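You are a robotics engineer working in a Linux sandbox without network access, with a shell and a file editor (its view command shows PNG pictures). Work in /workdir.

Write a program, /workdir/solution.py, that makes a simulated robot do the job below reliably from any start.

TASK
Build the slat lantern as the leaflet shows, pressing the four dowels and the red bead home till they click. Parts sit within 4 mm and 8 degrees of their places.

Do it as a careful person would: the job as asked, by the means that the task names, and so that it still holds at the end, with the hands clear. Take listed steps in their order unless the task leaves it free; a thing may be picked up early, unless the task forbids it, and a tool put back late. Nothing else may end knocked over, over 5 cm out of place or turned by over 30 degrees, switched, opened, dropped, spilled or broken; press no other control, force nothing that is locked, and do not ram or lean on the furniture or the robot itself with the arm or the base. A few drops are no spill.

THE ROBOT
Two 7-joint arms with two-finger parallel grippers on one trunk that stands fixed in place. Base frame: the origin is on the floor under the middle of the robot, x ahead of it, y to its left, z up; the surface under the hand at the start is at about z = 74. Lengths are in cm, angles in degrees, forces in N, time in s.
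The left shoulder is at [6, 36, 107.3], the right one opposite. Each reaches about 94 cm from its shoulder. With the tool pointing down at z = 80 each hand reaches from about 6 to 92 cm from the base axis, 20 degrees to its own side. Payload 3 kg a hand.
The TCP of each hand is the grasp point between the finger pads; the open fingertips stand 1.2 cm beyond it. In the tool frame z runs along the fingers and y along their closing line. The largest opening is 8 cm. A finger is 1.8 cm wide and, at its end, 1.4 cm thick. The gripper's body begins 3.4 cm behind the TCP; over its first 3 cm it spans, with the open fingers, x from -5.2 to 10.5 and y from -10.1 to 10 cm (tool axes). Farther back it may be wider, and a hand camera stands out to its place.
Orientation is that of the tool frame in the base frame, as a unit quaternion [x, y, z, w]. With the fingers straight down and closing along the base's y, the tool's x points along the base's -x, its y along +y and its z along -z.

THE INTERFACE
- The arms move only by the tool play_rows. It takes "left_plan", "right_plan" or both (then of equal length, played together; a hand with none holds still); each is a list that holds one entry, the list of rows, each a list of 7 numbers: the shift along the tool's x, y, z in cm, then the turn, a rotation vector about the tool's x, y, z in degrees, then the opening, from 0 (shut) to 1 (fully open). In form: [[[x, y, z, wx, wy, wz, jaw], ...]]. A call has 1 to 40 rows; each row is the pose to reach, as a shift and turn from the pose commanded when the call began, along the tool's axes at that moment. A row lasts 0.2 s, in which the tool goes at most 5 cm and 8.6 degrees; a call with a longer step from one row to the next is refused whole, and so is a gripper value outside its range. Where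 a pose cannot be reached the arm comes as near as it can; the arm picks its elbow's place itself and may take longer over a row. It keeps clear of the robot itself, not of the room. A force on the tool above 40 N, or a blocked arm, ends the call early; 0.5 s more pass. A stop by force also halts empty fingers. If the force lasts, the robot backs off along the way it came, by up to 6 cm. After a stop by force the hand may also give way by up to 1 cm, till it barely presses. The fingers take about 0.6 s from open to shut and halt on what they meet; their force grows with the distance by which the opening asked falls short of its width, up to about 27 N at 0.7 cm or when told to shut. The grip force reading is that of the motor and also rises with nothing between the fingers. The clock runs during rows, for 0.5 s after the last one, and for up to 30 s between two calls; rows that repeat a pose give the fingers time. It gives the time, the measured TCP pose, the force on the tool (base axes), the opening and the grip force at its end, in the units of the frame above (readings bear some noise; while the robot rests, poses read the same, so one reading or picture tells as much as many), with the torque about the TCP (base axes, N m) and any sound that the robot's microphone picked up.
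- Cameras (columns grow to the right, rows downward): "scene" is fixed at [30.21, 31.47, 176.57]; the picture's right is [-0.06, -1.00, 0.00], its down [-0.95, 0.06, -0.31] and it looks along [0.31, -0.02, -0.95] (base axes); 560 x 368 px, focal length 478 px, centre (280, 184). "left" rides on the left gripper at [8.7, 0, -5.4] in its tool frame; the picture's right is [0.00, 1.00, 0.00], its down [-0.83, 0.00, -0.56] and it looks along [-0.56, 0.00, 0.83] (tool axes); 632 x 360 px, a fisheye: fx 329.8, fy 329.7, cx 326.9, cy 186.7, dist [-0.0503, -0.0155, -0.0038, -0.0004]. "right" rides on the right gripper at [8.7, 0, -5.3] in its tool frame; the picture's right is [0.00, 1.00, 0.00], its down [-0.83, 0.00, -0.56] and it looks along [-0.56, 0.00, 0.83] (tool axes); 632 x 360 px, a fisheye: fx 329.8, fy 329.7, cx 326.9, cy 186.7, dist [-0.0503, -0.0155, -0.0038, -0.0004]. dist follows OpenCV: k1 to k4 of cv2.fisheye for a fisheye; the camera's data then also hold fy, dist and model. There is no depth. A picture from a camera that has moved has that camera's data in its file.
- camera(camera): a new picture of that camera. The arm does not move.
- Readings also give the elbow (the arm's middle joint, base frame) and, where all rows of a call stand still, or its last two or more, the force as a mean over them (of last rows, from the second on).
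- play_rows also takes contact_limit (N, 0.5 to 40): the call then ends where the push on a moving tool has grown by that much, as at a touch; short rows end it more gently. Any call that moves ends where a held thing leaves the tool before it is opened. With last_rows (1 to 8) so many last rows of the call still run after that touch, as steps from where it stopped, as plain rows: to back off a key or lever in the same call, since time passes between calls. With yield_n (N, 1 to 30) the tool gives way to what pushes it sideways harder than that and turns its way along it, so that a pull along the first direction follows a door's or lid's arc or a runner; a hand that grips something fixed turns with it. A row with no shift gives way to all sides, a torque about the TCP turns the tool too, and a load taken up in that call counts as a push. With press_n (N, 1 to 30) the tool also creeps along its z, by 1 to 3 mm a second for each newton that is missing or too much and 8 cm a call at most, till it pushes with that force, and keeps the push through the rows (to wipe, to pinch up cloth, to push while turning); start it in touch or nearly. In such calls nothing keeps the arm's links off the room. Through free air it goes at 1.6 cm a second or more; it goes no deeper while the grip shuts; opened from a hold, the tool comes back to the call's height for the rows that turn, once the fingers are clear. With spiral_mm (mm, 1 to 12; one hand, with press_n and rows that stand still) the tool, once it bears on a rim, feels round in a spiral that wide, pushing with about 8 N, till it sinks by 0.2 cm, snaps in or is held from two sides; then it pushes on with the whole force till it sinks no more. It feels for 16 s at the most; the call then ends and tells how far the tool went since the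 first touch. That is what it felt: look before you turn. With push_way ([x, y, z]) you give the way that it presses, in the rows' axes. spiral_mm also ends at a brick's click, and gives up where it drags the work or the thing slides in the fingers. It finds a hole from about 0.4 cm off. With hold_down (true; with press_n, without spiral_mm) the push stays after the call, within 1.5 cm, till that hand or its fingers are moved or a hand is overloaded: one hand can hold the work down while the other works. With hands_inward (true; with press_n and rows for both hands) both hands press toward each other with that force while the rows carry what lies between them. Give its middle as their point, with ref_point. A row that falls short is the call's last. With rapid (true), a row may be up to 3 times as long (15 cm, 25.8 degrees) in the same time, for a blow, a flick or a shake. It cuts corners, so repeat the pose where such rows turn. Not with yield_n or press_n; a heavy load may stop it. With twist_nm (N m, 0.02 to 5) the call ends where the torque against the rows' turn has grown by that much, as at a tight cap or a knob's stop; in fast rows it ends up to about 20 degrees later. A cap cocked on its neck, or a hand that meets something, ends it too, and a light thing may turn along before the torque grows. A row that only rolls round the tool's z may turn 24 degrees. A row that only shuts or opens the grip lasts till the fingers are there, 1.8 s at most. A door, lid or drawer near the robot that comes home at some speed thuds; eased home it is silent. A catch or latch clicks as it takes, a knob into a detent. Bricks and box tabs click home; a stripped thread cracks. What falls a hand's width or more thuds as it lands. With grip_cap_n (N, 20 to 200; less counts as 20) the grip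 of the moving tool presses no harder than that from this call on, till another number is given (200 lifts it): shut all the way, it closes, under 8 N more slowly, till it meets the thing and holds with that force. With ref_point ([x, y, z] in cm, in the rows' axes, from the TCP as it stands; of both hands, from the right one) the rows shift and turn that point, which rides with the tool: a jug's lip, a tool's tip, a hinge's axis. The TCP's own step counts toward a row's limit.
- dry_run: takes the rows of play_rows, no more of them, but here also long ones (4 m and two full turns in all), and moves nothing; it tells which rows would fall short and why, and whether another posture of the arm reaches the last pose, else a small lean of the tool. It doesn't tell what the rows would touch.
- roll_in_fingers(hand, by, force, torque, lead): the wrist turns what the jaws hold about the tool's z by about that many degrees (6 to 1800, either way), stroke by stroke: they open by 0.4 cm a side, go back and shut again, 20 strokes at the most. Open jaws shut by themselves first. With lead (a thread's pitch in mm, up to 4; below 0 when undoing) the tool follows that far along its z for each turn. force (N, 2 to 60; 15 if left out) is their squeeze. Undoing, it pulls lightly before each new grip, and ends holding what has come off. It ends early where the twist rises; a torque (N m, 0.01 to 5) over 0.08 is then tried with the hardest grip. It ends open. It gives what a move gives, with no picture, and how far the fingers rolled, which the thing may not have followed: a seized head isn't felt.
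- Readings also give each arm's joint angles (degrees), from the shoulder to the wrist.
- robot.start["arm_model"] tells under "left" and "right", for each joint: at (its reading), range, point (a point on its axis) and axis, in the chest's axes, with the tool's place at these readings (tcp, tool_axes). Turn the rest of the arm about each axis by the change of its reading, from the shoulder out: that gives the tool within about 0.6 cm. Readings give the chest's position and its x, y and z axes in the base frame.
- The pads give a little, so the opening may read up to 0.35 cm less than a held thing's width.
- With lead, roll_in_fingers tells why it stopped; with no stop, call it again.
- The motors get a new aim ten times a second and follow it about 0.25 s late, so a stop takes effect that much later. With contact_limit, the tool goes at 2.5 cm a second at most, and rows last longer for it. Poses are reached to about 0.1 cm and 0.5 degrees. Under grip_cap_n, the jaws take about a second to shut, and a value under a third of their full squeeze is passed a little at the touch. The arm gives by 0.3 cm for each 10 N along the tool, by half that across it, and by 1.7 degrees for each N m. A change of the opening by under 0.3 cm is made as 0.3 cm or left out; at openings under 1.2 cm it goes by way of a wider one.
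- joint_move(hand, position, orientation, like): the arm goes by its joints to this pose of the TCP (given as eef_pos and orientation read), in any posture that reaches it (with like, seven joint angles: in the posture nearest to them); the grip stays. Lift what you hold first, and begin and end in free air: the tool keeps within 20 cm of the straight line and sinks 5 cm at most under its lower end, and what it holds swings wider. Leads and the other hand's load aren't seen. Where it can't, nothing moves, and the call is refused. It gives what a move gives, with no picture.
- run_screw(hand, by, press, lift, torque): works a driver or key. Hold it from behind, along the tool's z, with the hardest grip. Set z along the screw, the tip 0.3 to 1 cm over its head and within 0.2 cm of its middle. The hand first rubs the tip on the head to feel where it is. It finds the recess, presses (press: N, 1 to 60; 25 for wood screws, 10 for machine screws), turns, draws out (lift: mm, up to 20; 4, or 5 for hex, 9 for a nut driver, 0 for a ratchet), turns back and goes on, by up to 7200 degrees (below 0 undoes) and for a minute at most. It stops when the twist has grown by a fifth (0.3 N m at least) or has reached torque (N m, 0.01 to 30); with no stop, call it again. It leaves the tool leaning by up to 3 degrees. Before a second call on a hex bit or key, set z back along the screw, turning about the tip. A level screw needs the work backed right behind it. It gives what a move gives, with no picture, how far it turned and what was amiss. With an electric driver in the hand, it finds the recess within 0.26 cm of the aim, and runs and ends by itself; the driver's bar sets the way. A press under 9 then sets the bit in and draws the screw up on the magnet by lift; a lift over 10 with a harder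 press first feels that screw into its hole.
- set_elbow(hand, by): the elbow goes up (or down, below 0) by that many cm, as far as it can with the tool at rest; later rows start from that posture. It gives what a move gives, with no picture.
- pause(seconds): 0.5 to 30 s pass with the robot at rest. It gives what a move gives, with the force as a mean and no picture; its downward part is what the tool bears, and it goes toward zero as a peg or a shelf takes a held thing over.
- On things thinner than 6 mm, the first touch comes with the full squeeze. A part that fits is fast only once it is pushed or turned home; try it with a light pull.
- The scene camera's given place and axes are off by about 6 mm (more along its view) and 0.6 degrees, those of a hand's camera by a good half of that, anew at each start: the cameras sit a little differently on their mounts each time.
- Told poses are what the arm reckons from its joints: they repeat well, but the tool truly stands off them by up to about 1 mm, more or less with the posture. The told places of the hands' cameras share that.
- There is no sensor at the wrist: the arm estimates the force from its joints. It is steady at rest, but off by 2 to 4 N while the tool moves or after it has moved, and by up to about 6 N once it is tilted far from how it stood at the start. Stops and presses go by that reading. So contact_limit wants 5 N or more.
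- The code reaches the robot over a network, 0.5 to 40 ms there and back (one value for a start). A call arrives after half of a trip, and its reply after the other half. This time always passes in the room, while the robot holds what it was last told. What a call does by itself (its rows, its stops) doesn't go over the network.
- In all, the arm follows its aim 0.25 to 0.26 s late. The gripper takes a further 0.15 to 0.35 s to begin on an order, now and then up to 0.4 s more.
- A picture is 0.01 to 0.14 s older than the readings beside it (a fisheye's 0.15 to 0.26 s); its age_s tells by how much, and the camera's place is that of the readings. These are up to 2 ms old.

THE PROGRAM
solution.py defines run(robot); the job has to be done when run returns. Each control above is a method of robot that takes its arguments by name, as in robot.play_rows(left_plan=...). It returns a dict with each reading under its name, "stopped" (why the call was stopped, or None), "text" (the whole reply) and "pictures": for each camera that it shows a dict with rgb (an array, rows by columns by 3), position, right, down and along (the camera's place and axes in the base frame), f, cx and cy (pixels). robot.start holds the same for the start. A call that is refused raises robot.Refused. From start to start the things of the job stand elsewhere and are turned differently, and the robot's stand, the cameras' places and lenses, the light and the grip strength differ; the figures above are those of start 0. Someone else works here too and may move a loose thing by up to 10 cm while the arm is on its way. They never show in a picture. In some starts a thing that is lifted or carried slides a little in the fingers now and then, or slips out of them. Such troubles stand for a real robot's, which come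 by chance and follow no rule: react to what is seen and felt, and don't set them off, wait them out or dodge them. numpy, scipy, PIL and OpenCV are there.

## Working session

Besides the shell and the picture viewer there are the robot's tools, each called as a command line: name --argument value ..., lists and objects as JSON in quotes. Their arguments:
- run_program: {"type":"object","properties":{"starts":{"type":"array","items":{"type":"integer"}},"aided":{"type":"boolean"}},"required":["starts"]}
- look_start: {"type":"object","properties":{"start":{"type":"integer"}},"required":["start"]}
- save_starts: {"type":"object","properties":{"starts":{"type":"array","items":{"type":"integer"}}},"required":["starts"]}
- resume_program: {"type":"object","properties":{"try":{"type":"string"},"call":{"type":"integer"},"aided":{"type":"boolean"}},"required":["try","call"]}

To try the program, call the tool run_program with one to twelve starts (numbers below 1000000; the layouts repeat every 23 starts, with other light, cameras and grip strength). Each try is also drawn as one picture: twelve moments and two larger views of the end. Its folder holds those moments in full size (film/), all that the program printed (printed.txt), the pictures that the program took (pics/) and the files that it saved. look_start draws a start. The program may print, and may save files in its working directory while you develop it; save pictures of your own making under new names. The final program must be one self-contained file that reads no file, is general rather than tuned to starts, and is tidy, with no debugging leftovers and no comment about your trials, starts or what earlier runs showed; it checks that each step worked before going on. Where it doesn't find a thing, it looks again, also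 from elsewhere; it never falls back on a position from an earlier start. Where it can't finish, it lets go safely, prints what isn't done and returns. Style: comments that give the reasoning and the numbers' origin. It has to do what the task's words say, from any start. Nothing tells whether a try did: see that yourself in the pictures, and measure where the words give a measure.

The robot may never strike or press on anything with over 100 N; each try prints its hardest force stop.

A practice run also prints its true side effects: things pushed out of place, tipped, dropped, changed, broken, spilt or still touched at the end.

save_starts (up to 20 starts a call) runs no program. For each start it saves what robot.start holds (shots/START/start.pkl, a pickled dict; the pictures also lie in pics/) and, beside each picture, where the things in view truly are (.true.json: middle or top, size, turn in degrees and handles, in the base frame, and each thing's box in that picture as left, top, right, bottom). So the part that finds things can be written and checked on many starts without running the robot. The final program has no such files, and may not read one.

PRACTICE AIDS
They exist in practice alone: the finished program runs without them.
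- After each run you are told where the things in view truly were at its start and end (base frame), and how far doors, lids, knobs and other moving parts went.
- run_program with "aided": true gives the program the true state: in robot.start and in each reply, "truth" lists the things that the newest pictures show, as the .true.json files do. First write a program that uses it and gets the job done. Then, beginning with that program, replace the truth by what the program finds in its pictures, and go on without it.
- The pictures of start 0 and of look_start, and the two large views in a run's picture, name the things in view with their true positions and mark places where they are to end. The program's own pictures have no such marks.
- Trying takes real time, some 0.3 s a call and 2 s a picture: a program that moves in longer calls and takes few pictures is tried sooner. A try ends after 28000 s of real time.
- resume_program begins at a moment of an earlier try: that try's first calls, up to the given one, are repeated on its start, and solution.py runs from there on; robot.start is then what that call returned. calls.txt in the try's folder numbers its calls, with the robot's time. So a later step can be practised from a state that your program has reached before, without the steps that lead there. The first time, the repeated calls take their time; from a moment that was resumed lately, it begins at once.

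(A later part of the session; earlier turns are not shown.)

```bash
cd /workdir && cat dev/parts/85_seating.py dev/parts/90_job.py dev/trace.py
```

```text
# ---------------------------------------------------------------------------------------------
# Putting parts on the lantern
# ---------------------------------------------------------------------------------------------
# Where a part doesn't go in as aimed, it is tried again a little to each side.
FEELS = [(0, 0, 0), (0, 0, 0), (0.2, 0, 0), (-0.2, 0, 0), (0, 0.2, 0), (0, -0.2, 0)]
GIVE, HARDEST = 0.06, 37.0  # far out, the arm gives by this much for each N; it stops by itself at 40 N


class Fitter(Handler):
    """Lines parts up with the lantern, lowers them into their places and presses them home."""

    def face(self, arm, target, bearings):
        """Puts a hand where it sees a point from the side, along one of the bearings; tells if it could."""
        for bearing, far, high in itertools.product(bearings, (24, 29, 19), (9.5, 14)):
            spot = tool(target + UP * high - far * turn("z", bearing)[:, 0], bearing, 14)
            if self.route(arm, spot):
                if not arm.load:
                    arm.set_fingers(8)
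                self.travel(arm, spot)
                return True
        return False

    def post_witness(self, arm):
        """Has the other hand look along the closing line, to see what the hand's own camera can't.

        The bead hardly stands out of the fingers, so it is seen from a slant.
        """
        witness, bearing = self.other(arm), heading(arm.pose.rot[:, 1])
        bearing += 180 * (np.sin(np.radians(bearing)) * witness.sign > 0)
        swerves = (-40, 40, -55, 55, -25, 25) if arm.load.kind == "bead" else (0, -20, 20, -35, 35)
        return self.face(witness, arm.carried().middle, bearing + np.array(swerves))

    def see_lantern(self, arm, witnessed):
        """Finds the lantern in the hand's view and the witness's; gives these views.

        The witness's view is tied to the lantern, so that the errors of both cameras drop out. Close
        up, much of the outline is wood against wood, so that less of it has to be found.
        """
        views = [self.look(arm), self.look(self.other(arm)).detach()] if witnessed else [self.look(arm)]
        base, before = self.base, self.base.pose
        score = fit(base, views, (0.3, 0.3, 0, 0, 0, 2), self.scene(), (0.6, 0.3, 0.2), self.riders(base),
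                    [view.camera for view in views[1:]])
        trace("lantern", score, base.pose.pos - before.pos, wrap(base.pose.yaw - before.yaw), views[-1].camera.mount if witnessed else "")  # DEV
        if score < 0.33:
            snap("nobase", views, [self.base, *self.on(self.base)])  # DEV
            base.pose = before
            raise Trouble("the base isn't where it was")
        return views

    def see_both(self, arm, witnessed):
        """Finds the lantern and the load. Both are seen in one picture, and so alike in error."""
        views = self.see_lantern(arm, witnessed)
        if arm.load.kind == "bead":
            self.sits_right(next(t for t in self.seated if t.kind == "roof"), views)
        self.see_load(arm, views)
        snap("aim " + arm.load.name, views, [arm.carried(), self.base, *self.on(self.base)])  # DEV

    def as_built(self, thing, place):
        """A place, shifted and turned to suit what the part goes on: the dowels' tops, or the roof's pin."""
        if thing.kind == "bead":
            roof = next(t for t in self.seated if t.kind == "roof")
            return Pose(roof.place.outward([0, 0, KNOB_TOP]), place.rot)
        if thing.kind not in ("slat", "roof"):
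            return place
        tops = place.inward([t.place.outward(UP * DOWEL_LONG) for t in self.on(self.base) if t.kind == "dowel"])
        tops = tops[np.abs(tops[:, 1]) < thing.high[1]] * [1, 1, 0]
        holes = np.round(tops / HOLE) * HOLE
        return place @ Pose(tops.mean(0), turn("z", np.degrees(cross(holes, tops)[:, 2].sum() / (holes ** 2).sum())))

    def over(self, arm, place, height):
        """The tool's pose that holds the load over a place on the base, with its foot at a height."""
        lined_up = self.base.pose @ self.as_built(arm.load, place)
        return lined_up.lifted(height - place.pos[2]) @ arm.load.pose.inverse()

    def aim(self, arm, place, witnessed):
        """Lines the load up just over its place."""
        for _ in range(4):
            self.see_both(arm, witnessed)
            goal = self.over(arm, place, entry(arm.load.name)[0] + 0.8)
            trace("aim", goal.pos - arm.pose.pos, to_vector(goal.rot @ arm.pose.rot.T), arm.joints)  # DEV
            if arm.pose.close_to(goal):
                return
            self.travel(arm, goal)
        raise Trouble(f"the {arm.load.name} can't be lined up")

    @staticmethod
    def press(arm, end):
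        """Presses straight down toward the tool's pose end, till it clicks, and eases off again.

        A part stays as it stands at the click, and the arm gives sideways under the load. So it goes
        by short steps, each of which also takes the tool back onto the line.
        """
        asked = arm.pose
        while not arm.clicked and arm.force[2] < HARDEST - 2 and min(arm.pose.pos[2], asked.pos[2] + 3) > end.pos[2] - 0.5:
            step = Pose([*end.pos[:2], arm.pose.pos[2] - min(0.25, GIVE * (HARDEST - arm.force[2]))], end.rot)
            asked = asked @ arm.pose.inverse() @ step
            stopped = arm.play([step] * 2)
            trace("press", stopped, arm.clicked, arm.pose.pos - end.pos, to_vector(arm.pose.rot @ end.rot.T), arm.force, arm.width)  # DEV
            if stopped:
                return
        arm.play([arm.pose @ asked.inverse() @ arm.pose] * 2)
        trace("eased", arm.pose.pos - end.pos, arm.force)  # DEV

    def insert(self, arm, place, feel, witnessed):
        """Lowers the load into its place, aiming off by feel; tells whether it went in."""
        kind, (engage, release) = arm.load.kind, entry(arm.load.name)

        def at(height):
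            return self.over(arm, place, height).shifted(feel)

        def short():
            return arm.pose.pos[2] - at(release).pos[2]

        arm.clicked = False
        arm.move(at(engage + 0.6), pace=0.5, contact_limit=TOUCH)
        self.lower(arm, at(release if kind == "slat" else release - 0.3))
        self.check_grip(arm)
        if kind in ("light", "shade"):
            # Their seats have as little as 0.1 cm of play, so they may come to bear on the rim.
            if 0.2 < short() < engage - release + 0.4:
                arm.play([arm.pose] * 8, press_n=10, spiral_mm=3, push_way=(-arm.pose.rot[2]).tolist())
                trace("spiral", short(), arm.force)  # DEV
            return short() < 0.3
        if kind in PRESSED:
            if short() > engage - release - 0.1:
                return False
            self.press(arm, self.over(arm, place, release))
            if arm.clicked:
                return True
        elif short() > 0.45:
            return False
        # The part may have given way in the fingers instead, so a picture has to confirm it.
        self.see_both(arm, witnessed)
        foot = place.inverse() @ self.base.pose.inverse() @ arm.carried().pose
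        trace("in", foot, foot.tilt)  # DEV
        deepest = engage - 0.3 if kind in PRESSED else release + 0.6
        return norm(foot.pos[:2]) < 0.7 and place.pos[2] + foot.pos[2] < deepest

    def seat(self, arm):
        """Puts the load in its place on the lantern, and sees that it sits there."""
        name, kind = arm.load.name, arm.load.kind
        place = self.best_place(arm, arm.load) or self.best_place(arm, arm.load, room=0.1)
        if place is None:
            raise Trouble(f"the {name} can't be put in as it is held")
        self.travel(arm, self.over(arm, place, entry(name)[0] + 0.8), [self.over(arm, place, entry(name)[1])])
        witnessed = kind in PRESSED and self.post_witness(arm)
        for feel in FEELS:
            self.aim(arm, place, witnessed)
            start = arm.pose
            if self.insert(arm, place, feel, witnessed):
                break
            arm.move(start, pace=1, settle=2)
        else:
            raise Trouble(f"the {name} doesn't go in")
        part = Seated(name, self.base, place)
        part.home = arm.clicked or kind not in PRESSED
        self.seated.append(part)
        self.let_go(arm, GRIPS[kind][0] + 0.8)
        self.check_seat(arm, part, witnessed)

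    def sits_right(self, part, views):
        """Whether a part is seen in its place; notes how it sits there.

        Parts have about 0.15 cm of play. A dowel may lean, and a push fit may stand proud.
        """
        twin, others = Thing(part.name, part.pose), [t for t in self.scene() if t is not part]
        rise = 0 if part.home else 0.8
        freedom = {"dowel": (0.1, 0.1, rise, 1.5, 1.5, 0), "bead": (0.1, 0.1, rise, 0, 0, 0),
                   "slat": (0.15, 0.15, 0.15, 0, 0, 1), "roof": (0.15, 0.15, 0.15, 0.5, 0.5, 1)}
        score = fit(twin, views, freedom.get(part.kind, (0.1, 0.1, 0, 0, 0, 0)), others, (0.5, 0.3, 0.2))
        off = twin.middle - part.middle
        trace("sits", part.name, score, off, self.base.pose.inverse() @ twin.pose, "top", self.base.pose.inward(twin.pose.outward(UP * twin.high[2])))  # DEV
        snap("sits " + part.name, views, [twin])  # DEV
        if score < FOUND or norm(off[:2]) > 0.4 or abs(off[2]) > 0.3 + rise:
            return False
        if part.kind in freedom:
            part.pose = twin.pose
        return True

    def check_seat(self, arm, part, witnessed):
        """Looks at a part that has been let go: from above and, in doubt, from the side."""
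        if self.sits_right(part, self.see_lantern(arm, witnessed)) or part.kind in PRESSED and part.home:
            return
        if self.face(arm, part.middle, heading(part.middle - arm.shoulder) + np.array([0, -20, 20])):
            if self.sits_right(part, self.see_lantern(arm, False)):
                return
        self.seated.remove(part)
        raise Trouble(f"the {part.name} isn't seen in its place")

    def press_home(self, part):
        """Presses a dowel or the bead on its top with the shut fingertips, till it clicks."""
        arm = self.left
        place = self.as_built(part, min(places(part.name, []), key=lambda p: norm(p.pos - part.place.pos)))
        top, home = (pose.outward([0, 0, part.high[2] + TIP]) for pose in (part.pose, self.base.pose @ place))
        space, bearing = self.space(arm, without=[part]), heading(top - arm.shoulder)
        yaws = [yaw for yaw in sorted(range(0, 360, 15), key=lambda yaw: abs(wrap(yaw - bearing)))
                if arm.reaches(tool(top, yaw)) and not self.in_way(arm, space, tool(home, yaw), 0.0)]
        if not yaws:
            raise Trouble(f"the top of the {part.name} can't be reached")
        arm.set_fingers(0)
        own = self.base.pose.inverse() @ tool(home, yaws[0])
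        self.reach_for(arm, part, tool(top, yaws[0]), short=1.2)
        arm.clicked = False
        self.lower(arm, arm.pose.lifted(-2.5))
        self.press(arm, self.base.pose @ own)
        # One that bears the hardest push at its full depth has clicked unheard.
        part.home = arm.clicked or abs(arm.pose.pos[2] - home[2]) < 0.15
        self.draw_back(arm)
        if not part.home:
            raise Trouble(f"the {part.name} doesn't click")
        part.place = place
        arm.set_fingers(4)
        self.check_seat(arm, part, False)
# ---------------------------------------------------------------------------------------------
# The job
# ---------------------------------------------------------------------------------------------
STEPS = ("tea light", "shade", "dowel", *(colour + " slat" for colour in LAYERS), "roof", "bead")
MOST_MOVES, MOST_TROUBLES = 90, 14


class Builder(Fitter):
    """Works through the leaflet, and takes stock anew whenever something has gone amiss."""

    def open_steps(self):
        done = [t for t in self.seated if t.holder.name == "base" and t.home]
        return [name for name in STEPS if places(name, done)]

    def next_option(self, name):
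        # What the lantern would hem in is taken away while there is still room over the base.
        hemmed = [t for t in self.loose if name == "shade" and self.hemmed_in(t)]
        parts = [t for t in self.things if t.name == name and t not in self.on(self.base)]
        if not parts:
            raise Trouble(f"no {name} is to be found")
        # The farthest dowel takes the most slanting grip, which suits the farthest hole.
        first = sorted(parts, key=lambda t: -norm(t.pose.pos - self.left.shoulder))[:name == "dowel"]
        option = self.first_move(hemmed, False) or self.first_move(first, True) or self.first_move(parts, True)
        if not option:
            self.failed.clear()
            raise Trouble(f"there is no way to get at the {name}")
        return option

    def advance(self, name):
        """Makes one move toward putting in a part of this name."""
        keep(self)  # DEV
        for part in self.on(self.base):
            if not part.home:
                return self.press_home(part)
        for arm in (self.left, self.right):
            if arm.load:
                return self.seat(arm)
        _, arm, thing, action, grip, goal, _ = self.next_option(name)
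        trace("=====", name, ":", action, thing.name, arm.side, thing.pose.pos, grip.pitch, grip.offset, grip.opening, goal)  # DEV
        self.park(self.other(arm))
        if action == "push":
            self.push(arm, thing, grip, *goal)
        elif action == "shift":
            self.pick(arm, thing, grip, goal.lifted(2))
            self.put_down(arm, Thing(thing.name, goal))
        else:
            self.pick(arm, thing, grip, (self.base.pose @ goal).lifted(entry(name)[0] + 0.8 - goal.pos[2]))
            self.seat(arm)

    def set_aside(self, arm):
        """Gets rid of a load: a dowel goes back into the rack, any other part to a free spot."""
        if isinstance(arm.source, Seated):
            return self.put_down(arm, arm.source)
        spots = itertools.chain([arm.source.pose], self.spots(arm.carried()))
        spot = self.free_spot(arm, arm.load, spots)
        if spot is None:
            raise Trouble(f"there is no room to put the {arm.load.name} down")
        self.put_down(arm, Thing(arm.load.name, spot))

    def recover(self):
        """Frees the hands and takes stock."""
        for arm in (self.left, self.right):
            if arm.load and not holds(arm, arm.load):
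                self.let_go(arm, 4)
        views = self.resurvey()
        for arm in (self.left, self.right):
            if arm.load and arm.load.kind != "dowel":
                self.set_aside(arm)
        # A part that is nowhere on the table may have fallen into its place.
        for name in self.open_steps()[:1]:
            for place in places(name, self.on(self.base)) if name in self.missing() else ():
                part = Seated(name, self.base, place)
                part.home = part.kind not in PRESSED
                if self.sits_right(part, best_views(part, views, [self.room.leaflet], 3)):
                    self.seated.append(part)

    def build(self):
        troubles, amiss = 0, False
        for _ in range(MOST_MOVES):
            try:
                if amiss:
                    self.recover()
                amiss = False
                if not self.open_steps():
                    return
                self.advance(self.open_steps()[0])
            except Trouble as trouble:
                print(trouble)
                trace("TROUBLE", trouble)  # DEV
                troubles, amiss = troubles + 1, True
                if troubles > DEV_TROUBLES:  # DEV
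                    return  # DEV
                if troubles > MOST_TROUBLES:
                    return


def run(robot):
    robot = Spy(robot)  # DEV
    builder = Builder(robot)
    builder.survey = lambda survey=builder.survey: resumed(builder) or survey()  # DEV
    builder.survey()
    builder.build()
    for arm in (builder.left, builder.right):
        builder.park(arm)
    print("open:", builder.open_steps())
import pickle as _pickle, time as _time
np.set_printoptions(precision=2, suppress=True, linewidth=200)
_log = []
_calls = [0]
def trace(*a):
    def f(x):
        if isinstance(x, Pose): return f"({x.pos[0]:.2f},{x.pos[1]:.2f},{x.pos[2]:.2f} r{np.round(to_vector(x.rot),1)})"
        if isinstance(x, (float, np.floating)): return f"{x:.2f}"
        return str(x)
    with open("trace.txt", "a") as o: o.write(f"[{_calls[0]}] " + " ".join(f(x) for x in a) + "\n")
def snap(tag, views, things):
    ims = []
    for v in views:
        im = cv2.resize(v.rgb.astype(np.uint8), None, fx=1.5, fy=1.5, interpolation=cv2.INTER_CUBIC)
        for t in things:
            for s in t.solids:
                p, n = outline(s, t.pose, v, 4); P = t.pose.outward(p)
                if len(P):
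                    for u in v.project(P[v.shows(P)]): cv2.circle(im, tuple(int(k) for k in ((u + .5) * 1.5 - .5).round()), 0, (0, 255, 255), -1)
        ims.append(im[::-1, ::-1])
    cv2.imwrite(f"s{_calls[0]:04d}_{tag.replace(' ', '_')}.jpg", np.hstack(ims)[..., ::-1], [1, 92])
def keep(b):
    _pickle.dump(dict(calls=_calls[0], mounts=[(a.camera.mount, a.camera.grey, a.jaw) for a in (b.left, b.right)], room=(b.room.corner.pos, b.room.foot.pos),
        loose=[(t.name, t.pose.pos, t.pose.rot) for t in b.loose], seated=[(t.name, t.holder.name, t.place.pos, t.place.rot) for t in b.seated]), open(f"state{_calls[0]:04d}.pkl", "wb"))
def restore(b, path):
    d = _pickle.load(open(path, "rb")); _calls[0] = d["calls"]
    for a, (m, g, j) in zip((b.left, b.right), d["mounts"]): a.camera.mount, a.camera.grey, a.jaw = m, g, j
    b.room = Room(Pose(d["room"][0]), Pose(d["room"][1]))
    b.loose = [Thing(n, Pose(p, r)) for n, p, r in d["loose"]]
    b.seated = [Seated(n, b.named(h)[0], Pose(p, r)) for n, h, p, r in d["seated"]]
class Spy:
    def __init__(s, r): s._r = r; s.start = r.start; s.Refused = r.Refused
    def __getattr__(s, n):
        def call(**k):
            _calls[0] += 1
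            r = getattr(s._r, n)(**k)
            with open("replies.txt", "a") as o: o.write(f"[{_calls[0]}] {n} { {a: b for a, b in k.items() if 'plan' not in a} }\n{r['text']}\n")
            return r
        return call
DEV_TROUBLES = 3
RESUME = None
def resumed(b):
    if RESUME: restore(b, RESUME)
    return RESUME
```

run_program --starts '[47,49,50,53,54,57,58,63]'

```text
start 47: the program ran to its end; ended at 976 s after 480 calls; force stops 0; side effects: ln slat8 is still touched; picture: runs/022_start47/film.png
truly, at the start (base frame, cm): lantern base middle [74.5, 15.6, 75.5], turned -86.0 degrees; battery tea light middle [60.1, 4.5, 75.7], turned 14.0 degrees; cut bottle shade middle [68.5, 2.6, 77.3], turned -168.0 degrees; red slat middle [59.2, 12.4, 74.7], turned 7.0 degrees; red slat middle [79.1, 49.0, 74.7], turned 0.0 degrees; orange slat middle [61.5, 28.0, 74.7], turned 1.0 degrees; orange slat middle [74.5, 31.3, 74.7], turned 2.0 degrees; yellow slat middle [64.5, 46.9, 74.7], turned 8.0 degrees; yellow slat middle [74.9, 38.9, 74.7], turned 0.0 degrees; green slat middle [61.8, 37.5, 74.7], turned 5.0 degrees; green slat middle [78.7, 44.9, 74.7], turned -2.0 degrees; blue slat middle [61.1, 32.9, 74.7], turned 2.0 degrees; blue slat middle [75.1, 26.3, 74.7], turned -4.0 degrees; lantern roof middle [62.5, -12.9, 75.8], turned -60.0 degrees; dowel middle [79.5, -0.5, 79.5], turned 180.0 degrees; dowel middle [79.5, -4.5, 79.5], turned 180.0 degrees
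truly, at the end (base frame, cm): lantern base middle [74.9, 11.6, 75.5], turned -64.0 degrees; cut bottle shade middle [75.0, 11.7, 79.7], turned -129.0 degrees; red slat middle [78.8, 13.5, 77.1], turned -64.0 degrees; red slat middle [71.1, 9.6, 77.1], turned -64.0 degrees; orange slat middle [76.8, 7.7, 78.6], turned 27.0 degrees; orange slat middle [73.0, 15.4, 78.6], turned 27.0 degrees; yellow slat middle [71.1, 9.5, 80.1], turned -63.0 degrees; yellow slat middle [78.7, 13.6, 80.1], turned -64.0 degrees; green slat middle [76.8, 7.6, 81.6], turned 29.0 degrees; green slat middle [72.9, 15.2, 81.6], turned 28.0 degrees; blue slat middle [54.1, 34.1, 102.2], turned -1.0 degrees; blue slat middle [78.6, 13.5, 83.1], turned -63.0 degrees; lantern roof middle [62.5, -12.9, 75.8], turned -60.0 degrees; dowel middle [69.1, 13.4, 80.2], turned -142.0 degrees; dowel middle [73.1, 5.6, 80.1], turned -139.0 degrees; dowel middle [76.8, 17.3, 80.1], turned -124.0 degrees
the blue slat isn't where it was
the base isn't where it was
the base isn't where it was
the base isn't where it was
open: ['blue slat', 'roof', 'bead']

start 49: the program ran to its end; ended at 972 s after 503 calls; force stops 0; side effects: none; picture: runs/022_start49/film.png
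truly, at the start (base frame, cm): lantern base middle [74.1, 16.5, 75.5], turned -96.0 degrees; battery tea light middle [59.4, 0.9, 75.7], turned 90.0 degrees; cut bottle shade middle [58.6, 9.7, 77.3], turned -83.0 degrees; red slat middle [59.5, 41.9, 74.7], turned 9.0 degrees; red slat middle [59.9, 18.7, 74.7], turned 179.0 degrees; orange slat middle [59.5, 28.9, 74.7], turned 0.0 degrees; orange slat middle [74.7, 32.5, 74.7], turned 16.0 degrees; yellow slat middle [59.9, 47.8, 74.7], turned -6.0 degrees; yellow slat middle [77.9, 48.2, 74.7], turned 25.0 degrees; green slat middle [59.4, 37.3, 74.7], turned -4.0 degrees; green slat middle [75.6, 39.8, 74.7], turned 20.0 degrees; blue slat middle [60.9, 33.0, 74.7], turned 0.0 degrees; blue slat middle [75.6, 27.0, 74.7], turned -8.0 degrees; lantern roof middle [66.8, -9.7, 75.8], turned -13.0 degrees; dowel middle [79.5, -0.5, 79.5], turned 180.0 degrees; dowel middle [79.5, -4.5, 79.5], turned 180.0 degrees
truly, at the end (base frame, cm): lantern base middle [74.8, 16.5, 75.5], turned -102.0 degrees; cut bottle shade middle [74.9, 16.6, 79.7], turned -83.0 degrees; red slat middle [79.0, 15.5, 77.1], turned -102.0 degrees; red slat middle [70.6, 17.5, 77.1], turned 78.0 degrees; orange slat middle [75.7, 20.7, 78.6], turned -13.0 degrees; orange slat middle [74.0, 12.2, 78.6], turned -13.0 degrees; yellow slat middle [79.0, 15.4, 80.1], turned -101.0 degrees; yellow slat middle [70.7, 17.4, 80.1], turned -102.0 degrees; green slat middle [74.0, 12.1, 81.6], turned -14.0 degrees; green slat middle [75.7, 20.6, 81.6], turned -13.0 degrees; blue slat middle [71.7, 27.0, 74.9], turned -29.0 degrees; blue slat middle [79.0, 15.3, 83.1], turned -102.0 degrees; lantern roof middle [66.8, -9.7, 75.8], turned -13.0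 degrees; dowel middle [71.5, 21.6, 80.1], turned -168.0 degrees; dowel middle [69.8, 13.2, 80.1], turned -162.0 degrees; dowel middle [79.9, 19.6, 80.2], turned -147.0 degrees
the blue slat doesn't go in
the blue slat doesn't go in
the left hand was stopped on its way (stopped in row 10 (left hand): the held thing left the tool; the commanded pose is now the measured one)
the blue slat isn't where it was
open: ['blue slat', 'roof', 'bead']

start 50: the program ran to its end; ended at 944 s after 444 calls; force stops 0; side effects: none; picture: runs/022_start50/film.png
truly, at the start (base frame, cm): lantern base middle [74.0, 16.9, 75.5], turned 175.0 degrees; battery tea light middle [73.1, 3.7, 75.7], turned -118.0 degrees; cut bottle shade middle [60.5, 9.9, 77.3], turned -110.0 degrees; red slat middle [61.2, 43.0, 74.7], turned -3.0 degrees; red slat middle [82.1, 47.8, 74.7], turned 3.0 degrees; orange slat middle [58.3, 19.0, 74.7], turned -19.0 degrees; orange slat middle [75.8, 31.4, 74.7], turned -3.0 degrees; yellow slat middle [60.7, 48.1, 74.7], turned 0.0 degrees; yellow slat middle [75.7, 36.2, 74.7], turned 6.0 degrees; green slat middle [67.2, 34.2, 74.7], turned 88.0 degrees; green slat middle [84.8, 43.0, 74.7], turned 7.0 degrees; blue slat middle [58.9, 29.2, 74.7], turned 13.0 degrees; blue slat middle [76.0, 27.5, 74.7], turned 0.0 degrees; lantern roof middle [91.9, -18.0, 75.8], turned 74.0 degrees; dowel middle [79.5, -0.5, 79.5], turned -180.0 degrees; dowel middle [79.5, -4.5, 79.5], turned -180.0 degrees
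truly, at the end (base frame, cm): lantern base middle [73.9, 16.9, 75.5], turned 175.0 degrees; cut bottle shade middle [74.0, 17.0, 79.7], turned -104.0 degrees; red slat middle [73.6, 12.7, 77.1], turned -5.0 degrees; red slat middle [74.3, 21.2, 77.1], turned -5.0 degrees; orange slat middle [78.2, 16.6, 78.6], turned -95.0 degrees; orange slat middle [69.7, 17.3, 78.6], turned -95.0 degrees; yellow slat middle [74.3, 21.2, 80.1], turned -4.0 degrees; yellow slat middle [73.6, 12.7, 80.1], turned -4.0 degrees; green slat middle [69.6, 17.3, 81.6], turned -94.0 degrees; green slat middle [78.3, 16.6, 81.6], turned -94.0 degrees; blue slat middle [73.6, 12.6, 83.1], turned -5.0 degrees; blue slat middle [74.3, 21.1, 83.1], turned -5.0 degrees; lantern roof middle [74.0, 16.9, 85.7], turned 175.0 degrees; dowel middle [70.0, 21.6, 80.1], turned -175.0 degrees; dowel middle [69.3, 13.0, 80.2], turned -155.0 degrees; dowel middle [78.6, 20.8, 80.1], turned -140.0 degrees
open: []

start 53: the program ran to its end; ended at 923 s after 461 calls; force stops 0; side effects: none; picture: runs/022_start53/film.png
truly, at the start (base frame, cm): lantern base middle [73.6, 15.9, 75.5], turned -85.0 degrees; battery tea light middle [68.7, -2.3, 75.7], turned -152.0 degrees; cut bottle shade middle [61.5, 5.4, 77.3], turned -85.0 degrees; red slat middle [62.2, 19.4, 74.7], turned 91.0 degrees; red slat middle [82.8, 47.2, 74.7], turned -3.0 degrees; orange slat middle [57.2, 20.5, 74.7], turned 105.0 degrees; orange slat middle [75.3, 30.0, 74.7], turned 31.0 degrees; yellow slat middle [62.4, 42.2, 74.7], turned 13.0 degrees; yellow slat middle [76.0, 37.5, 74.7], turned 0.0 degrees; green slat middle [62.6, 37.1, 74.7], turned 2.0 degrees; green slat middle [76.0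, 41.6, 74.7], turned -5.0 degrees; blue slat middle [62.7, 30.5, 74.7], turned 8.0 degrees; blue slat middle [74.3, 5.2, 74.7], turned 7.0 degrees; lantern roof middle [64.6, -12.5, 75.8], turned -92.0 degrees; dowel middle [79.5, -0.5, 79.5], turned 180.0 degrees; dowel middle [79.5, -4.5, 79.5], turned 180.0 degrees
truly, at the end (base frame, cm): lantern base middle [73.6, 16.0, 75.5], turned -85.0 degrees; cut bottle shade middle [73.6, 16.0, 79.7], turned -67.0 degrees; red slat middle [69.3, 15.7, 77.1], turned -86.0 degrees; red slat middle [77.9, 16.3, 77.1], turned -85.0 degrees; orange slat middle [74.0, 11.7, 78.6], turned -175.0 degrees; orange slat middle [73.4, 20.2, 78.6], turned 4.0 degrees; yellow slat middle [69.4, 15.6, 80.1], turned -86.0 degrees; yellow slat middle [78.0, 16.3, 80.1], turned -86.0 degrees; green slat middle [74.0, 11.7, 81.6], turned 5.0 degrees; green slat middle [73.4, 20.2, 81.6], turned 4.0 degrees; blue slat middle [78.0, 16.3, 83.1], turned -85.0 degrees; blue slat middle [69.4, 15.6, 83.1], turned 95.0 degrees; lantern roof middle [73.9, 15.9, 85.7], turned -85.0 degrees; dowel middle [69.1, 19.9, 80.1], turned -166.0 degrees; dowel middle [69.8, 11.3, 80.1], turned -159.0 degrees; dowel middle [77.7, 20.6, 80.1], turned -146.0 degrees
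the bead can't be lined up
open: []

start 54: the program ran to its end; ended at 1045 s after 499 calls; force stops 0; side effects: none; picture: runs/022_start54/film.png
truly, at the start (base frame, cm): lantern base middle [73.2, 14.2, 75.5], turned -95.0 degrees; battery tea light middle [69.7, -5.2, 75.7], turned -117.0 degrees; cut bottle shade middle [60.0, 13.3, 77.3], turned 110.0 degrees; red slat middle [61.9, 43.0, 74.7], turned -7.0 degrees; red slat middle [81.3, 47.0, 74.7], turned 2.0 degrees; orange slat middle [63.1, 25.4, 74.7], turned 18.0 degrees; orange slat middle [75.0, 31.5, 74.7], turned -6.0 degrees; yellow slat middle [65.7, 48.5, 74.7], turned 5.0 degrees; yellow slat middle [74.9, 37.0, 74.7], turned 3.0 degrees; green slat middle [60.6, 38.1, 74.7], turned -2.0 degrees; green slat middle [75.2, 41.9, 74.7], turned -3.0 degrees; blue slat middle [60.7, 31.0, 74.7], turned 4.0 degrees; blue slat middle [75.9, 27.0, 74.7], turned 4.0 degrees; lantern roof middle [59.5, -11.6, 75.8], turned -93.0 degrees; dowel middle [79.5, -0.5, 79.5], turned -180.0 degrees; dowel middle [79.5, -4.5, 79.5], turned -180.0 degrees
truly, at the end (base frame, cm): lantern base middle [73.1, 14.3, 75.5], turned -95.0 degrees; cut bottle shade middle [73.2, 14.3, 79.7], turned 113.0 degrees; red slat middle [77.4, 14.0, 77.1], turned -95.0 degrees; red slat middle [68.8, 14.7, 77.1], turned -95.0 degrees; orange slat middle [73.5, 18.6, 78.6], turned -5.0 degrees; orange slat middle [72.7, 9.9, 78.6], turned -5.0 degrees; yellow slat middle [68.8, 14.7, 80.1], turned -95.0 degrees; yellow slat middle [77.4, 14.0, 80.1], turned 85.0 degrees; green slat middle [72.7, 10.0, 81.6], turned -5.0 degrees; green slat middle [73.5, 18.6, 81.6], turned -5.0 degrees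; blue slat middle [77.4, 14.0, 83.1], turned -95.0 degrees; blue slat middle [68.8, 14.7, 83.1], turned -95.0 degrees; lantern roof middle [73.2, 14.3, 85.7], turned -95.0 degrees; dowel middle [69.3, 18.9, 80.1], turned -175.0 degrees; dowel middle [68.5, 10.4, 80.1], turned -156.0 degrees; dowel middle [77.8, 18.2, 80.2], turned -156.0 degrees
the fingers missed the yellow slat
open: []

start 57: the program ran to its end; ended at 690 s after 304 calls; force stops 0; side effects: none; picture: runs/022_start57/film.png
truly, at the start (base frame, cm): lantern base middle [74.1, 17.6, 75.5], turned -85.0 degrees; battery tea light middle [64.9, -2.1, 75.7], turned -92.0 degrees; cut bottle shade middle [60.4, 10.9, 77.3], turned 56.0 degrees; red slat middle [62.4, 44.0, 74.7], turned -1.0 degrees; red slat middle [81.4, 46.8, 74.7], turned 9.0 degrees; orange slat middle [59.3, 23.5, 74.7], turned -67.0 degrees; orange slat middle [74.7, 32.9, 74.7], turned -2.0 degrees; yellow slat middle [61.6, 48.9, 74.7], turned -1.0 degrees; yellow slat middle [76.0, 37.5, 74.7], turned 0.0 degrees; green slat middle [60.4, 38.5, 74.7], turned -12.0 degrees; green slat middle [76.4, 41.5, 74.7], turned 5.0 degrees; blue slat middle [61.0, 32.7, 74.7], turned -1.0 degrees; blue slat middle [74.8, 28.6, 74.7], turned -8.0 degrees; lantern roof middle [62.6, -13.5, 75.8], turned 16.0 degrees; dowel middle [79.5, -0.5, 79.5], turned 180.0 degrees; dowel middle [79.5, -4.5, 79.5], turned 180.0 degrees
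truly, at the end (base frame, cm): lantern base middle [74.0, 17.7, 75.5], turned -85.0 degrees; cut bottle shade middle [74.0, 17.8, 79.7], turned 70.0 degrees; red slat middle [64.6, 46.1, 74.7], turned -1.0 degrees; red slat middle [78.2, 18.1, 77.2], turned -85.0 degrees; orange slat middle [59.3, 23.5, 74.7], turned -67.0 degrees; orange slat middle [65.5, -2.3, 74.7], turned 0.0 degrees; yellow slat middle [61.6, 48.9, 74.7], turned -1.0 degrees; yellow slat middle [76.0, 37.5, 74.7], turned 0.0 degrees; green slat middle [60.4, 38.5, 74.7], turned -12.0 degrees; green slat middle [59.5, 12.8, 74.7], turned 0.0 degrees; blue slat middle [61.0, 32.7, 74.7], turned -1.0 degrees; blue slat middle [55.0, 2.4, 74.7], turned -90.0 degrees; lantern roof middle [62.6, -13.5, 75.8], turned 16.0 degrees; dowel middle [69.4, 21.6, 80.1], turned -165.0 degrees; dowel middle [70.0, 13.0, 80.2], turned -160.0 degrees; dowel middle [77.9, 22.3, 80.1], turned -145.0 degrees
the fingers met something on their way to the red slat
there is no way to get at the red slat
there is no way to get at the red slat
there is no way to get at the red slat
open: ['red slat', 'orange slat', 'yellow slat', 'green slat', 'blue slat', 'roof', 'bead']

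start 58: the program ran to its end; ended at 331 s after 140 calls; force stops 0; side effects: none; picture: runs/022_start58/film.png
truly, at the start (base frame, cm): lantern base middle [73.9, 16.5, 75.5], turned -86.0 degrees; battery tea light middle [74.8, 4.9, 75.7], turned 31.0 degrees; cut bottle shade middle [57.8, 4.5, 77.3], turned 133.0 degrees; red slat middle [63.2, 41.7, 74.7], turned 1.0 degrees; red slat middle [80.1, 49.0, 74.7], turned 160.0 degrees; orange slat middle [58.1, 15.0, 74.7], turned -136.0 degrees; orange slat middle [75.2, 32.8, 74.7], turned -8.0 degrees; yellow slat middle [67.0, 47.7, 74.7], turned 14.0 degrees; yellow slat middle [76.0, 37.5, 74.7], turned 0.0 degrees; green slat middle [61.5, 37.1, 74.7], turned 5.0 degrees; green slat middle [78.2, 42.7, 74.7], turned -2.0 degrees; blue slat middle [60.5, 29.1, 74.7], turned 23.0 degrees; blue slat middle [74.8, 26.7, 74.7], turned -9.0 degrees; lantern roof middle [67.3, -11.9, 75.8], turned -88.0 degrees; dowel middle [79.5, -0.5, 79.5], turned 180.0 degrees; dowel middle [79.5, -4.5, 79.5], turned 180.0 degrees
truly, at the end (base frame, cm): lantern base middle [73.8, 16.5, 75.5], turned -86.0 degrees; battery tea light middle [73.8, 16.5, 78.1], turned 44.0 degrees; cut bottle shade middle [57.8, 4.5, 77.3], turned 133.0 degrees; red slat middle [63.2, 41.7, 74.7], turned 1.0 degrees; red slat middle [80.1, 49.0, 74.7], turned 160.0 degrees; orange slat middle [58.1, 15.0, 74.7], turned -136.0 degrees; orange slat middle [75.2, 32.8, 74.7], turned -8.0 degrees; yellow slat middle [67.0, 47.7, 74.7], turned 14.0 degrees; yellow slat middle [76.0, 37.5, 74.7], turned 0.0 degrees; green slat middle [61.5, 37.1, 74.7], turned 5.0 degrees; green slat middle [78.2, 42.7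, 74.7], turned -2.0 degrees; blue slat middle [60.5, 29.1, 74.7], turned 23.0 degrees; blue slat middle [62.4, -2.2, 74.7], turned 180.0 degrees; lantern roof middle [67.3, -11.9, 75.8], turned -88.0 degrees; dowel middle [79.5, -0.5, 79.5], turned 180.0 degrees; dowel middle [79.5, -4.5, 79.5], turned 180.0 degrees
the shade isn't where it was
the shade isn't where it was
the shade isn't where it was
the shade isn't where it was
open: ['shade', 'dowel', 'red slat', 'orange slat', 'yellow slat', 'green slat', 'blue slat', 'roof', 'bead']

start 63: the program ran to its end; ended at 886 s after 445 calls; force stops 0; side effects: none; picture: runs/022_start63/film.png
truly, at the start (base frame, cm): lantern base middle [74.2, 15.5, 75.5], turned -86.0 degrees; battery tea light middle [73.7, -0.1, 75.7], turned 68.0 degrees; cut bottle shade middle [59.3, 2.2, 77.3], turned -153.0 degrees; red slat middle [60.3, 41.9, 74.7], turned -169.0 degrees; red slat middle [75.1, 47.7, 74.7], turned 164.0 degrees; orange slat middle [64.1, 28.7, 74.7], turned -4.0 degrees; orange slat middle [60.4, 17.8, 74.7], turned -138.0 degrees; yellow slat middle [61.9, 47.8, 74.7], turned -8.0 degrees; yellow slat middle [74.4, 37.2, 74.7], turned 0.0 degrees; green slat middle [60.3, 37.3, 74.7], turned 2.0 degrees; green slat middle [73.9, 41.8, 74.7], turned 4.0 degrees; blue slat middle [61.9, 32.8, 74.7], turned 4.0 degrees; blue slat middle [76.7, 28.6, 74.7], turned 136.0 degrees; lantern roof middle [68.3, -11.4, 75.8], turned -93.0 degrees; dowel middle [79.5, -0.5, 79.5], turned -180.0 degrees; dowel middle [79.5, -4.5, 79.5], turned -180.0 degrees
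truly, at the end (base frame, cm): lantern base middle [74.0, 15.5, 75.5], turned -86.0 degrees; cut bottle shade middle [74.1, 15.5, 79.7], turned -131.0 degrees; red slat middle [78.2, 15.7, 77.1], turned 94.0 degrees; red slat middle [69.7, 15.3, 77.1], turned 94.0 degrees; orange slat middle [74.3, 11.2, 78.6], turned 4.0 degrees; orange slat middle [73.7, 19.9, 78.6], turned -177.0 degrees; yellow slat middle [69.8, 15.3, 80.1], turned -86.0 degrees; yellow slat middle [78.3, 15.8, 80.1], turned -87.0 degrees; green slat middle [74.2, 11.2, 81.6], turned 4.0 degrees; green slat middle [73.8, 19.8, 81.6], turned 3.0 degrees; blue slat middle [78.3, 15.7, 83.1], turned -87.0 degrees; blue slat middle [69.7, 15.2, 83.1], turned 94.0 degrees; lantern roof middle [73.8, 15.5, 85.7], turned -86.0 degrees; dowel middle [69.4, 19.5, 80.1], turned -167.0 degrees; dowel middle [70.0, 10.9, 80.1], turned -161.0 degrees; dowel middle [78.0, 20.0, 80.1], turned -146.0 degrees
the bead isn't seen as it should sit in the fingers
open: []
```

```bash
cd /workdir && cat dev/tr.sh; dev/tr.sh 022_start47 | tail -42 | cut -c1-220; echo; ls runs/022_start47/*.jpg | tail -12
```

```text
#!/bin/bash
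# tr.sh RUN [grep pattern]
sed 's/; the commanded pose now.*got//; s/the force on the tool changed by as much as was asked/touch/; s/stopped in row \([0-9]*\) (\(left\|right\) hand):/stop@\1/' /workdir/runs/$1*/trace.txt | grep -E "${2:-.}" | cut -c1-${3:-260}
[423] travel right 2 None [64.02  1.86 96.11] [ 27.7  31.5   6.5  90.3  -3.9  58.4 -19.5] [ 26.41 -24.21 129.91]
[425] travel right 3 None [66.05 -6.25 96.96] [32.8 26.9 -7.5 96.5  4.3 56.9 53.6] [ 24.69 -25.2  131.81]
[427] gone base [74.41 15.81 74.  ] 0.04
[427] missing [] []
[428] travel left 4 None [60.95 25.17 76.99] [ 14.2  32.9  -2.8 123.    4.7  24.4   6.4] [ 29.4   30.49 129.39]
[429] load blue slat 0.90 (-0.12,0.19,-1.04 r[0.  2.6 0.1])
[431] lower stop@7 touch [0.05 0.   0.39] [-0.4 -1.5 -0.2] 1.69
[434] refit blue slat 1.00 [ 0.02 -0.07  0.  ] -0.02
[434] ===== blue slat : build blue slat left [63.1  25.17 74.  ] 0 -2 3.30 (0.00,4.30,8.40 r[  0.   0. 180.])
[436] travel left 2 None [61.08 25.16 82.02] [ 15.1  26.   -3.7 124.8   3.9  28.9   6.7] [ 26.58  31.01 132.1 ]
[437] refit blue slat 1.00 [0.02 0.01 0.  ] -0.01
[438] down None [0.02 0.02 0.01] [-0.2 -0.9  0.7] [ 14.4  35.1  -2.9 122.1   4.6  22.9   6.6]
[439] gripped blue slat 1.72 [-0.2 -0.6  0.8] (-1.99,0.00,1.51 r[ -0.2 179.9  -0.2])
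[440] lifted None 1.72 [ 0.1 -0.5 -0.7]
[441] travel left 9 None [70.13 17.43 87.54] [  5.9  34.6  11.5  99.8  -9.1  46.4 -64.9] [ 30.31  31.79 128.69]
[442] lantern 0.13 [-0.5  -2.28  0.  ] 23.16 
[442] TROUBLE the base isn't where it was
[443] travel left 2 None [58.05 35.83 97.05] [  5.9   3.1  -5.7 130.7   0.2  46.5  -0.1] [ 15.9   35.81 138.39]
[445] travel left 2 None [ 72.    37.86 102.05] [ 3.  28.3 -5.8 84.7  2.4 76.7 -3.2] [ 28.2   35.7  131.19]
[447] travel left 3 None [70.04 21.73 94.95] [  4.5  26.    9.1 101.2  -4.9  53.  -54. ] [ 26.99  32.99 132.09]
[449] travel left 3 None [67.97 15.79 94.04] [ 20.2  25.9  -2.4 102.6   1.   51.7  17. ] [ 26.    29.02 132.12]
[451] travel left 2 None [70.05  9.79 94.92] [30.4 32.5 -9.9 90.9  6.4 57.3 73.7] [ 27.29  25.2  129.59]
[453] travel left 2 None [59.95 -0.16 99.08] [ 30.   21.8   4.3 101.   -1.9  57.2  20.2] [ 22.5   25.81 133.62]
[456] travel right 2 None [ 58.   -12.22  99.97] [ 30.9   8.6  -6.5 118.7   1.3  52.8  23.6] [ 17.5  -30.21 137.33]
[458] travel right 3 None [ 76.   -16.2  102.07] [21.9 39.9 -9.9 66.9  7.6 78.4 12.3] [ 31.09 -27.39 126.3 ]
[460] travel right 2 None [63.95  1.77 96.02] [ 31.   31.3   2.5  90.7  -1.8  58.2 -21. ] [ 25.91 -23.59 130.03]
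[462] travel right 3 None [66.05 -6.14 96.95] [ 38.   27.5 -13.5  96.3   7.6  57.1  51.8] [ 24.3  -24.21 131.6 ]
[464] gone base [74.41 15.8  74.  ] 0.04
[464] missing [] []
[465] travel left 4 None [61.29 25.33 77.03] [ 18.4  33.2  -6.6 122.7   8.6  24.2   4.3] [ 29.21  29.3  129.31]
[466] load blue slat 1.00 (0.04,0.18,-0.05 r[0.1 0.1 0.1])
[468] lower stop@7 touch [ 0.03 -0.01  0.36] [-0.6 -0.9 -0.6] 1.72
[471] refit blue slat 1.00 [-0.01 -0.04  0.  ] -0.56
[471] ===== blue slat : build blue slat left [63.12 25.15 74.  ] 0 -2 3.30 (0.00,4.30,8.40 r[  0.   0. 180.])
[473] travel left 1 None [61.12 25.16 82.02] [ 19.1  26.3  -7.5 124.5   6.5  29.5   5. ] [ 26.52  29.99 131.99]
[474] refit blue slat 1.00 [ 0.02 -0.02  0.  ] -0.04
[475] down None [ 0.04  0.05 -0.03] [-0.6 -1.7  0.4] [ 17.5  35.3  -5.6 122.    8.1  22.8   3.7]
[476] gripped blue slat 1.74 [-0.5 -1.8  0.9] (-1.96,0.00,1.47 r[   0.2 -179.9   -0.2])
[477] lifted None 1.72 [-0.3 -1.4 -1. ]
[478] travel left 5 None [70.12 17.36 87.45] [  8.3  34.5   8.8  99.7  -6.7  46.2 -66.4] [ 30.21  31.2  128.7 ]
[479] lantern 0.09 [-1.26 -0.79  0.  ] 23.14 
[479] TROUBLE the base isn't where it was

runs/022_start47/s0363_aim_blue_slat.jpg
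runs/022_start47/s0366_aim_blue_slat.jpg
runs/022_start47/s0369_sits_blue_slat.jpg
runs/022_start47/s0373_over_blue_slat.jpg
runs/022_start47/s0400_over_blue_slat.jpg
runs/022_start47/s0405_nobase.jpg
runs/022_start47/s0429_put_blue_slat.jpg
runs/022_start47/s0437_over_blue_slat.jpg
runs/022_start47/s0442_nobase.jpg
runs/022_start47/s0466_put_blue_slat.jpg
runs/022_start47/s0474_over_blue_slat.jpg
runs/022_start47/s0479_nobase.jpg
```

```bash
cd /workdir && dev/tr.sh 022_start58 | tail -22 | cut -c1-200; ls runs/022_start58/*.jpg | tail -6
```

```text
[106] travel right 3 None [65.92 -6.09 97.01] [30.3 26.6 -4.3 96.7  2.4 56.7 54.8] [ 24.9  -25.69 131.88]
[108] missing [] []
[108] ===== shade : build shade left [57.76  4.66 74.  ] 0 0 7.30 (0.00,0.00,2.40 r[  -0.   -0. -105.])
[111] travel left 2 None [57.82  4.74 85.92] [ 31.4  26.7  -0.3 115.5  -0.2  37.7   0. ] [ 24.42  24.79 131.79]
[112] refit shade 0.44 [0.03 0.14 0.  ] 0.00
[112] TROUBLE the shade isn't where it was
[113] travel left 3 None [57.88 35.91 96.95] [ 13.8   2.9 -13.8 131.3   1.3  46.1  -0.9] [ 15.8   35.6  138.49]
[115] travel left 3 None [ 71.88  37.83 101.97] [ 11.6  29.2 -16.5  84.6   7.1  77.3  -5.9] [ 28.31  33.79 130.99]
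[117] travel left 2 None [69.96 21.95 95.02] [ 13.9  25.7  -1.8 101.1   1.3  53.6 -58.3] [ 26.59  31.2  132.2 ]
[119] travel left 2 None [67.92 15.88 94.  ] [ 27.3  26.  -10.3 103.    5.5  51.4  14.7] [ 25.5   27.59 132.22]
[121] travel left 3 None [69.88  9.9  95.05] [ 37.7  33.  -18.9  91.4  12.4  57.7  70. ] [ 26.39  23.6  129.5 ]
[123] travel left 3 None [59.85 -0.09 98.94] [ 38.9  21.7  -5.7 101.5   2.5  56.9  17.1] [ 21.5   24.5  133.59]
[125] posture [ 31.2  21.6   2.9 101.5  -1.4  56.8  19.5] [ 2.23 -0.09 -2.52 -0.    1.   -0.1  -0.69] [ 22.29  25.59 133.72]
[127] travel right 2 None [ 57.9  -12.08  99.97] [ 28.2   8.5  -3.5 118.8   0.3  52.8  24.6] [ 17.5  -30.41 137.29]
[129] travel right 3 None [ 75.87 -16.14 101.86] [18.7 39.5 -5.  67.4  4.9 78.1 13.2] [ 31.29 -28.19 126.4 ]
[131] travel right 2 None [63.97  1.94 95.99] [ 29.4  31.6   4.6  90.2  -3.   58.5 -19.7] [ 26.2  -23.81 129.89]
[133] travel right 3 None [65.97 -6.1  97.01] [34.4 27.1 -9.2 96.3  5.  57.1 53.2] [ 24.6  -24.89 131.7 ]
[135] missing [] []
[135] ===== shade : build shade left [57.77  4.65 74.  ] 0 0 7.30 (0.00,0.00,2.40 r[  -0.   -0. -105.])
[138] travel left 2 None [57.78  4.58 85.92] [ 27.1  26.8   4.2 115.3  -2.7  37.8   1.6] [ 25.    25.58 131.8 ]
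[139] refit shade 0.45 [0.  0.1 0. ] 0.00
[139] TROUBLE the shade isn't where it was
runs/022_start58/s0046_over_blue_slat.jpg
runs/022_start58/s0052_put_blue_slat.jpg
runs/022_start58/s0060_over_shade.jpg
runs/022_start58/s0086_over_shade.jpg
runs/022_start58/s0112_over_shade.jpg
runs/022_start58/s0139_over_shade.jpg
```

```bash
cd /workdir && dev/tr.sh 022_start47 | awk -F'[][]' '$2>=366 && $2<=406' | grep -v "travel" | cut -c1-220; python3 -c "
import cv2,numpy as np
a=[cv2.imread(f) for f in ['runs/022_start58/s0060_over_shade.jpg','runs/022_start47/s0405_nobase.jpg']]
cv2.imwrite('v/a.png',np.vstack(a))"
```

```text
[366] lantern 0.57 [0.01 0.02 0.  ] 0.05 
[366] load blue slat 0.99 (0.03,-0.01,-0.05 r[-0.2 -1.2  0. ])
[366] in (-0.00,0.07,0.51 r[-0.1 -1.2 -0.2]) 1.25
[369] lantern 0.71 [ 0. -0.  0.] -0.27 
[369] sits blue slat 0.95 [ 0.   -0.02  0.  ] (-0.02,-4.30,8.40 r[ 0.   0.  -0.1]) top [-0.02 -4.3   9.9 ]
[369] ===== blue slat : build blue slat left [61.07 33.04 74.  ] 0 0 3.30 (0.00,4.30,8.40 r[  0.   0. 180.])
[373] refit blue slat 0.00 [0. 0. 0.] 0.00
[373] TROUBLE the blue slat isn't where it was
[395] gone blue slat [61.07 33.04 74.  ] 0.00
[395] missing ['blue slat'] [('blue slat', array([63.13, 25.22, 74.  ]))]
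[395] ===== blue slat : build blue slat left [63.13 25.22 74.  ] 0 -2 3.30 (0.00,4.30,8.40 r[  0.   0. 180.])
[400] refit blue slat 1.00 [-0.05  0.02  0.  ] 0.00
[401] down None [-0.08  0.04 -0.04] [-0.2  0.5  0. ] [ 10.9  35.    0.1 122.4  -0.2  22.7  10.1]
[402] gripped blue slat 1.72 [ 0.   0.6 -0.3] (-2.08,0.00,1.46 r[ -0.3 179.9  -0. ])
[403] lifted None 1.72 [ 0.2 -0.2 -1.2]
[405] lantern 0.10 [-1.01 -1.31  0.  ] 23.03 
[405] TROUBLE the base isn't where it was
```

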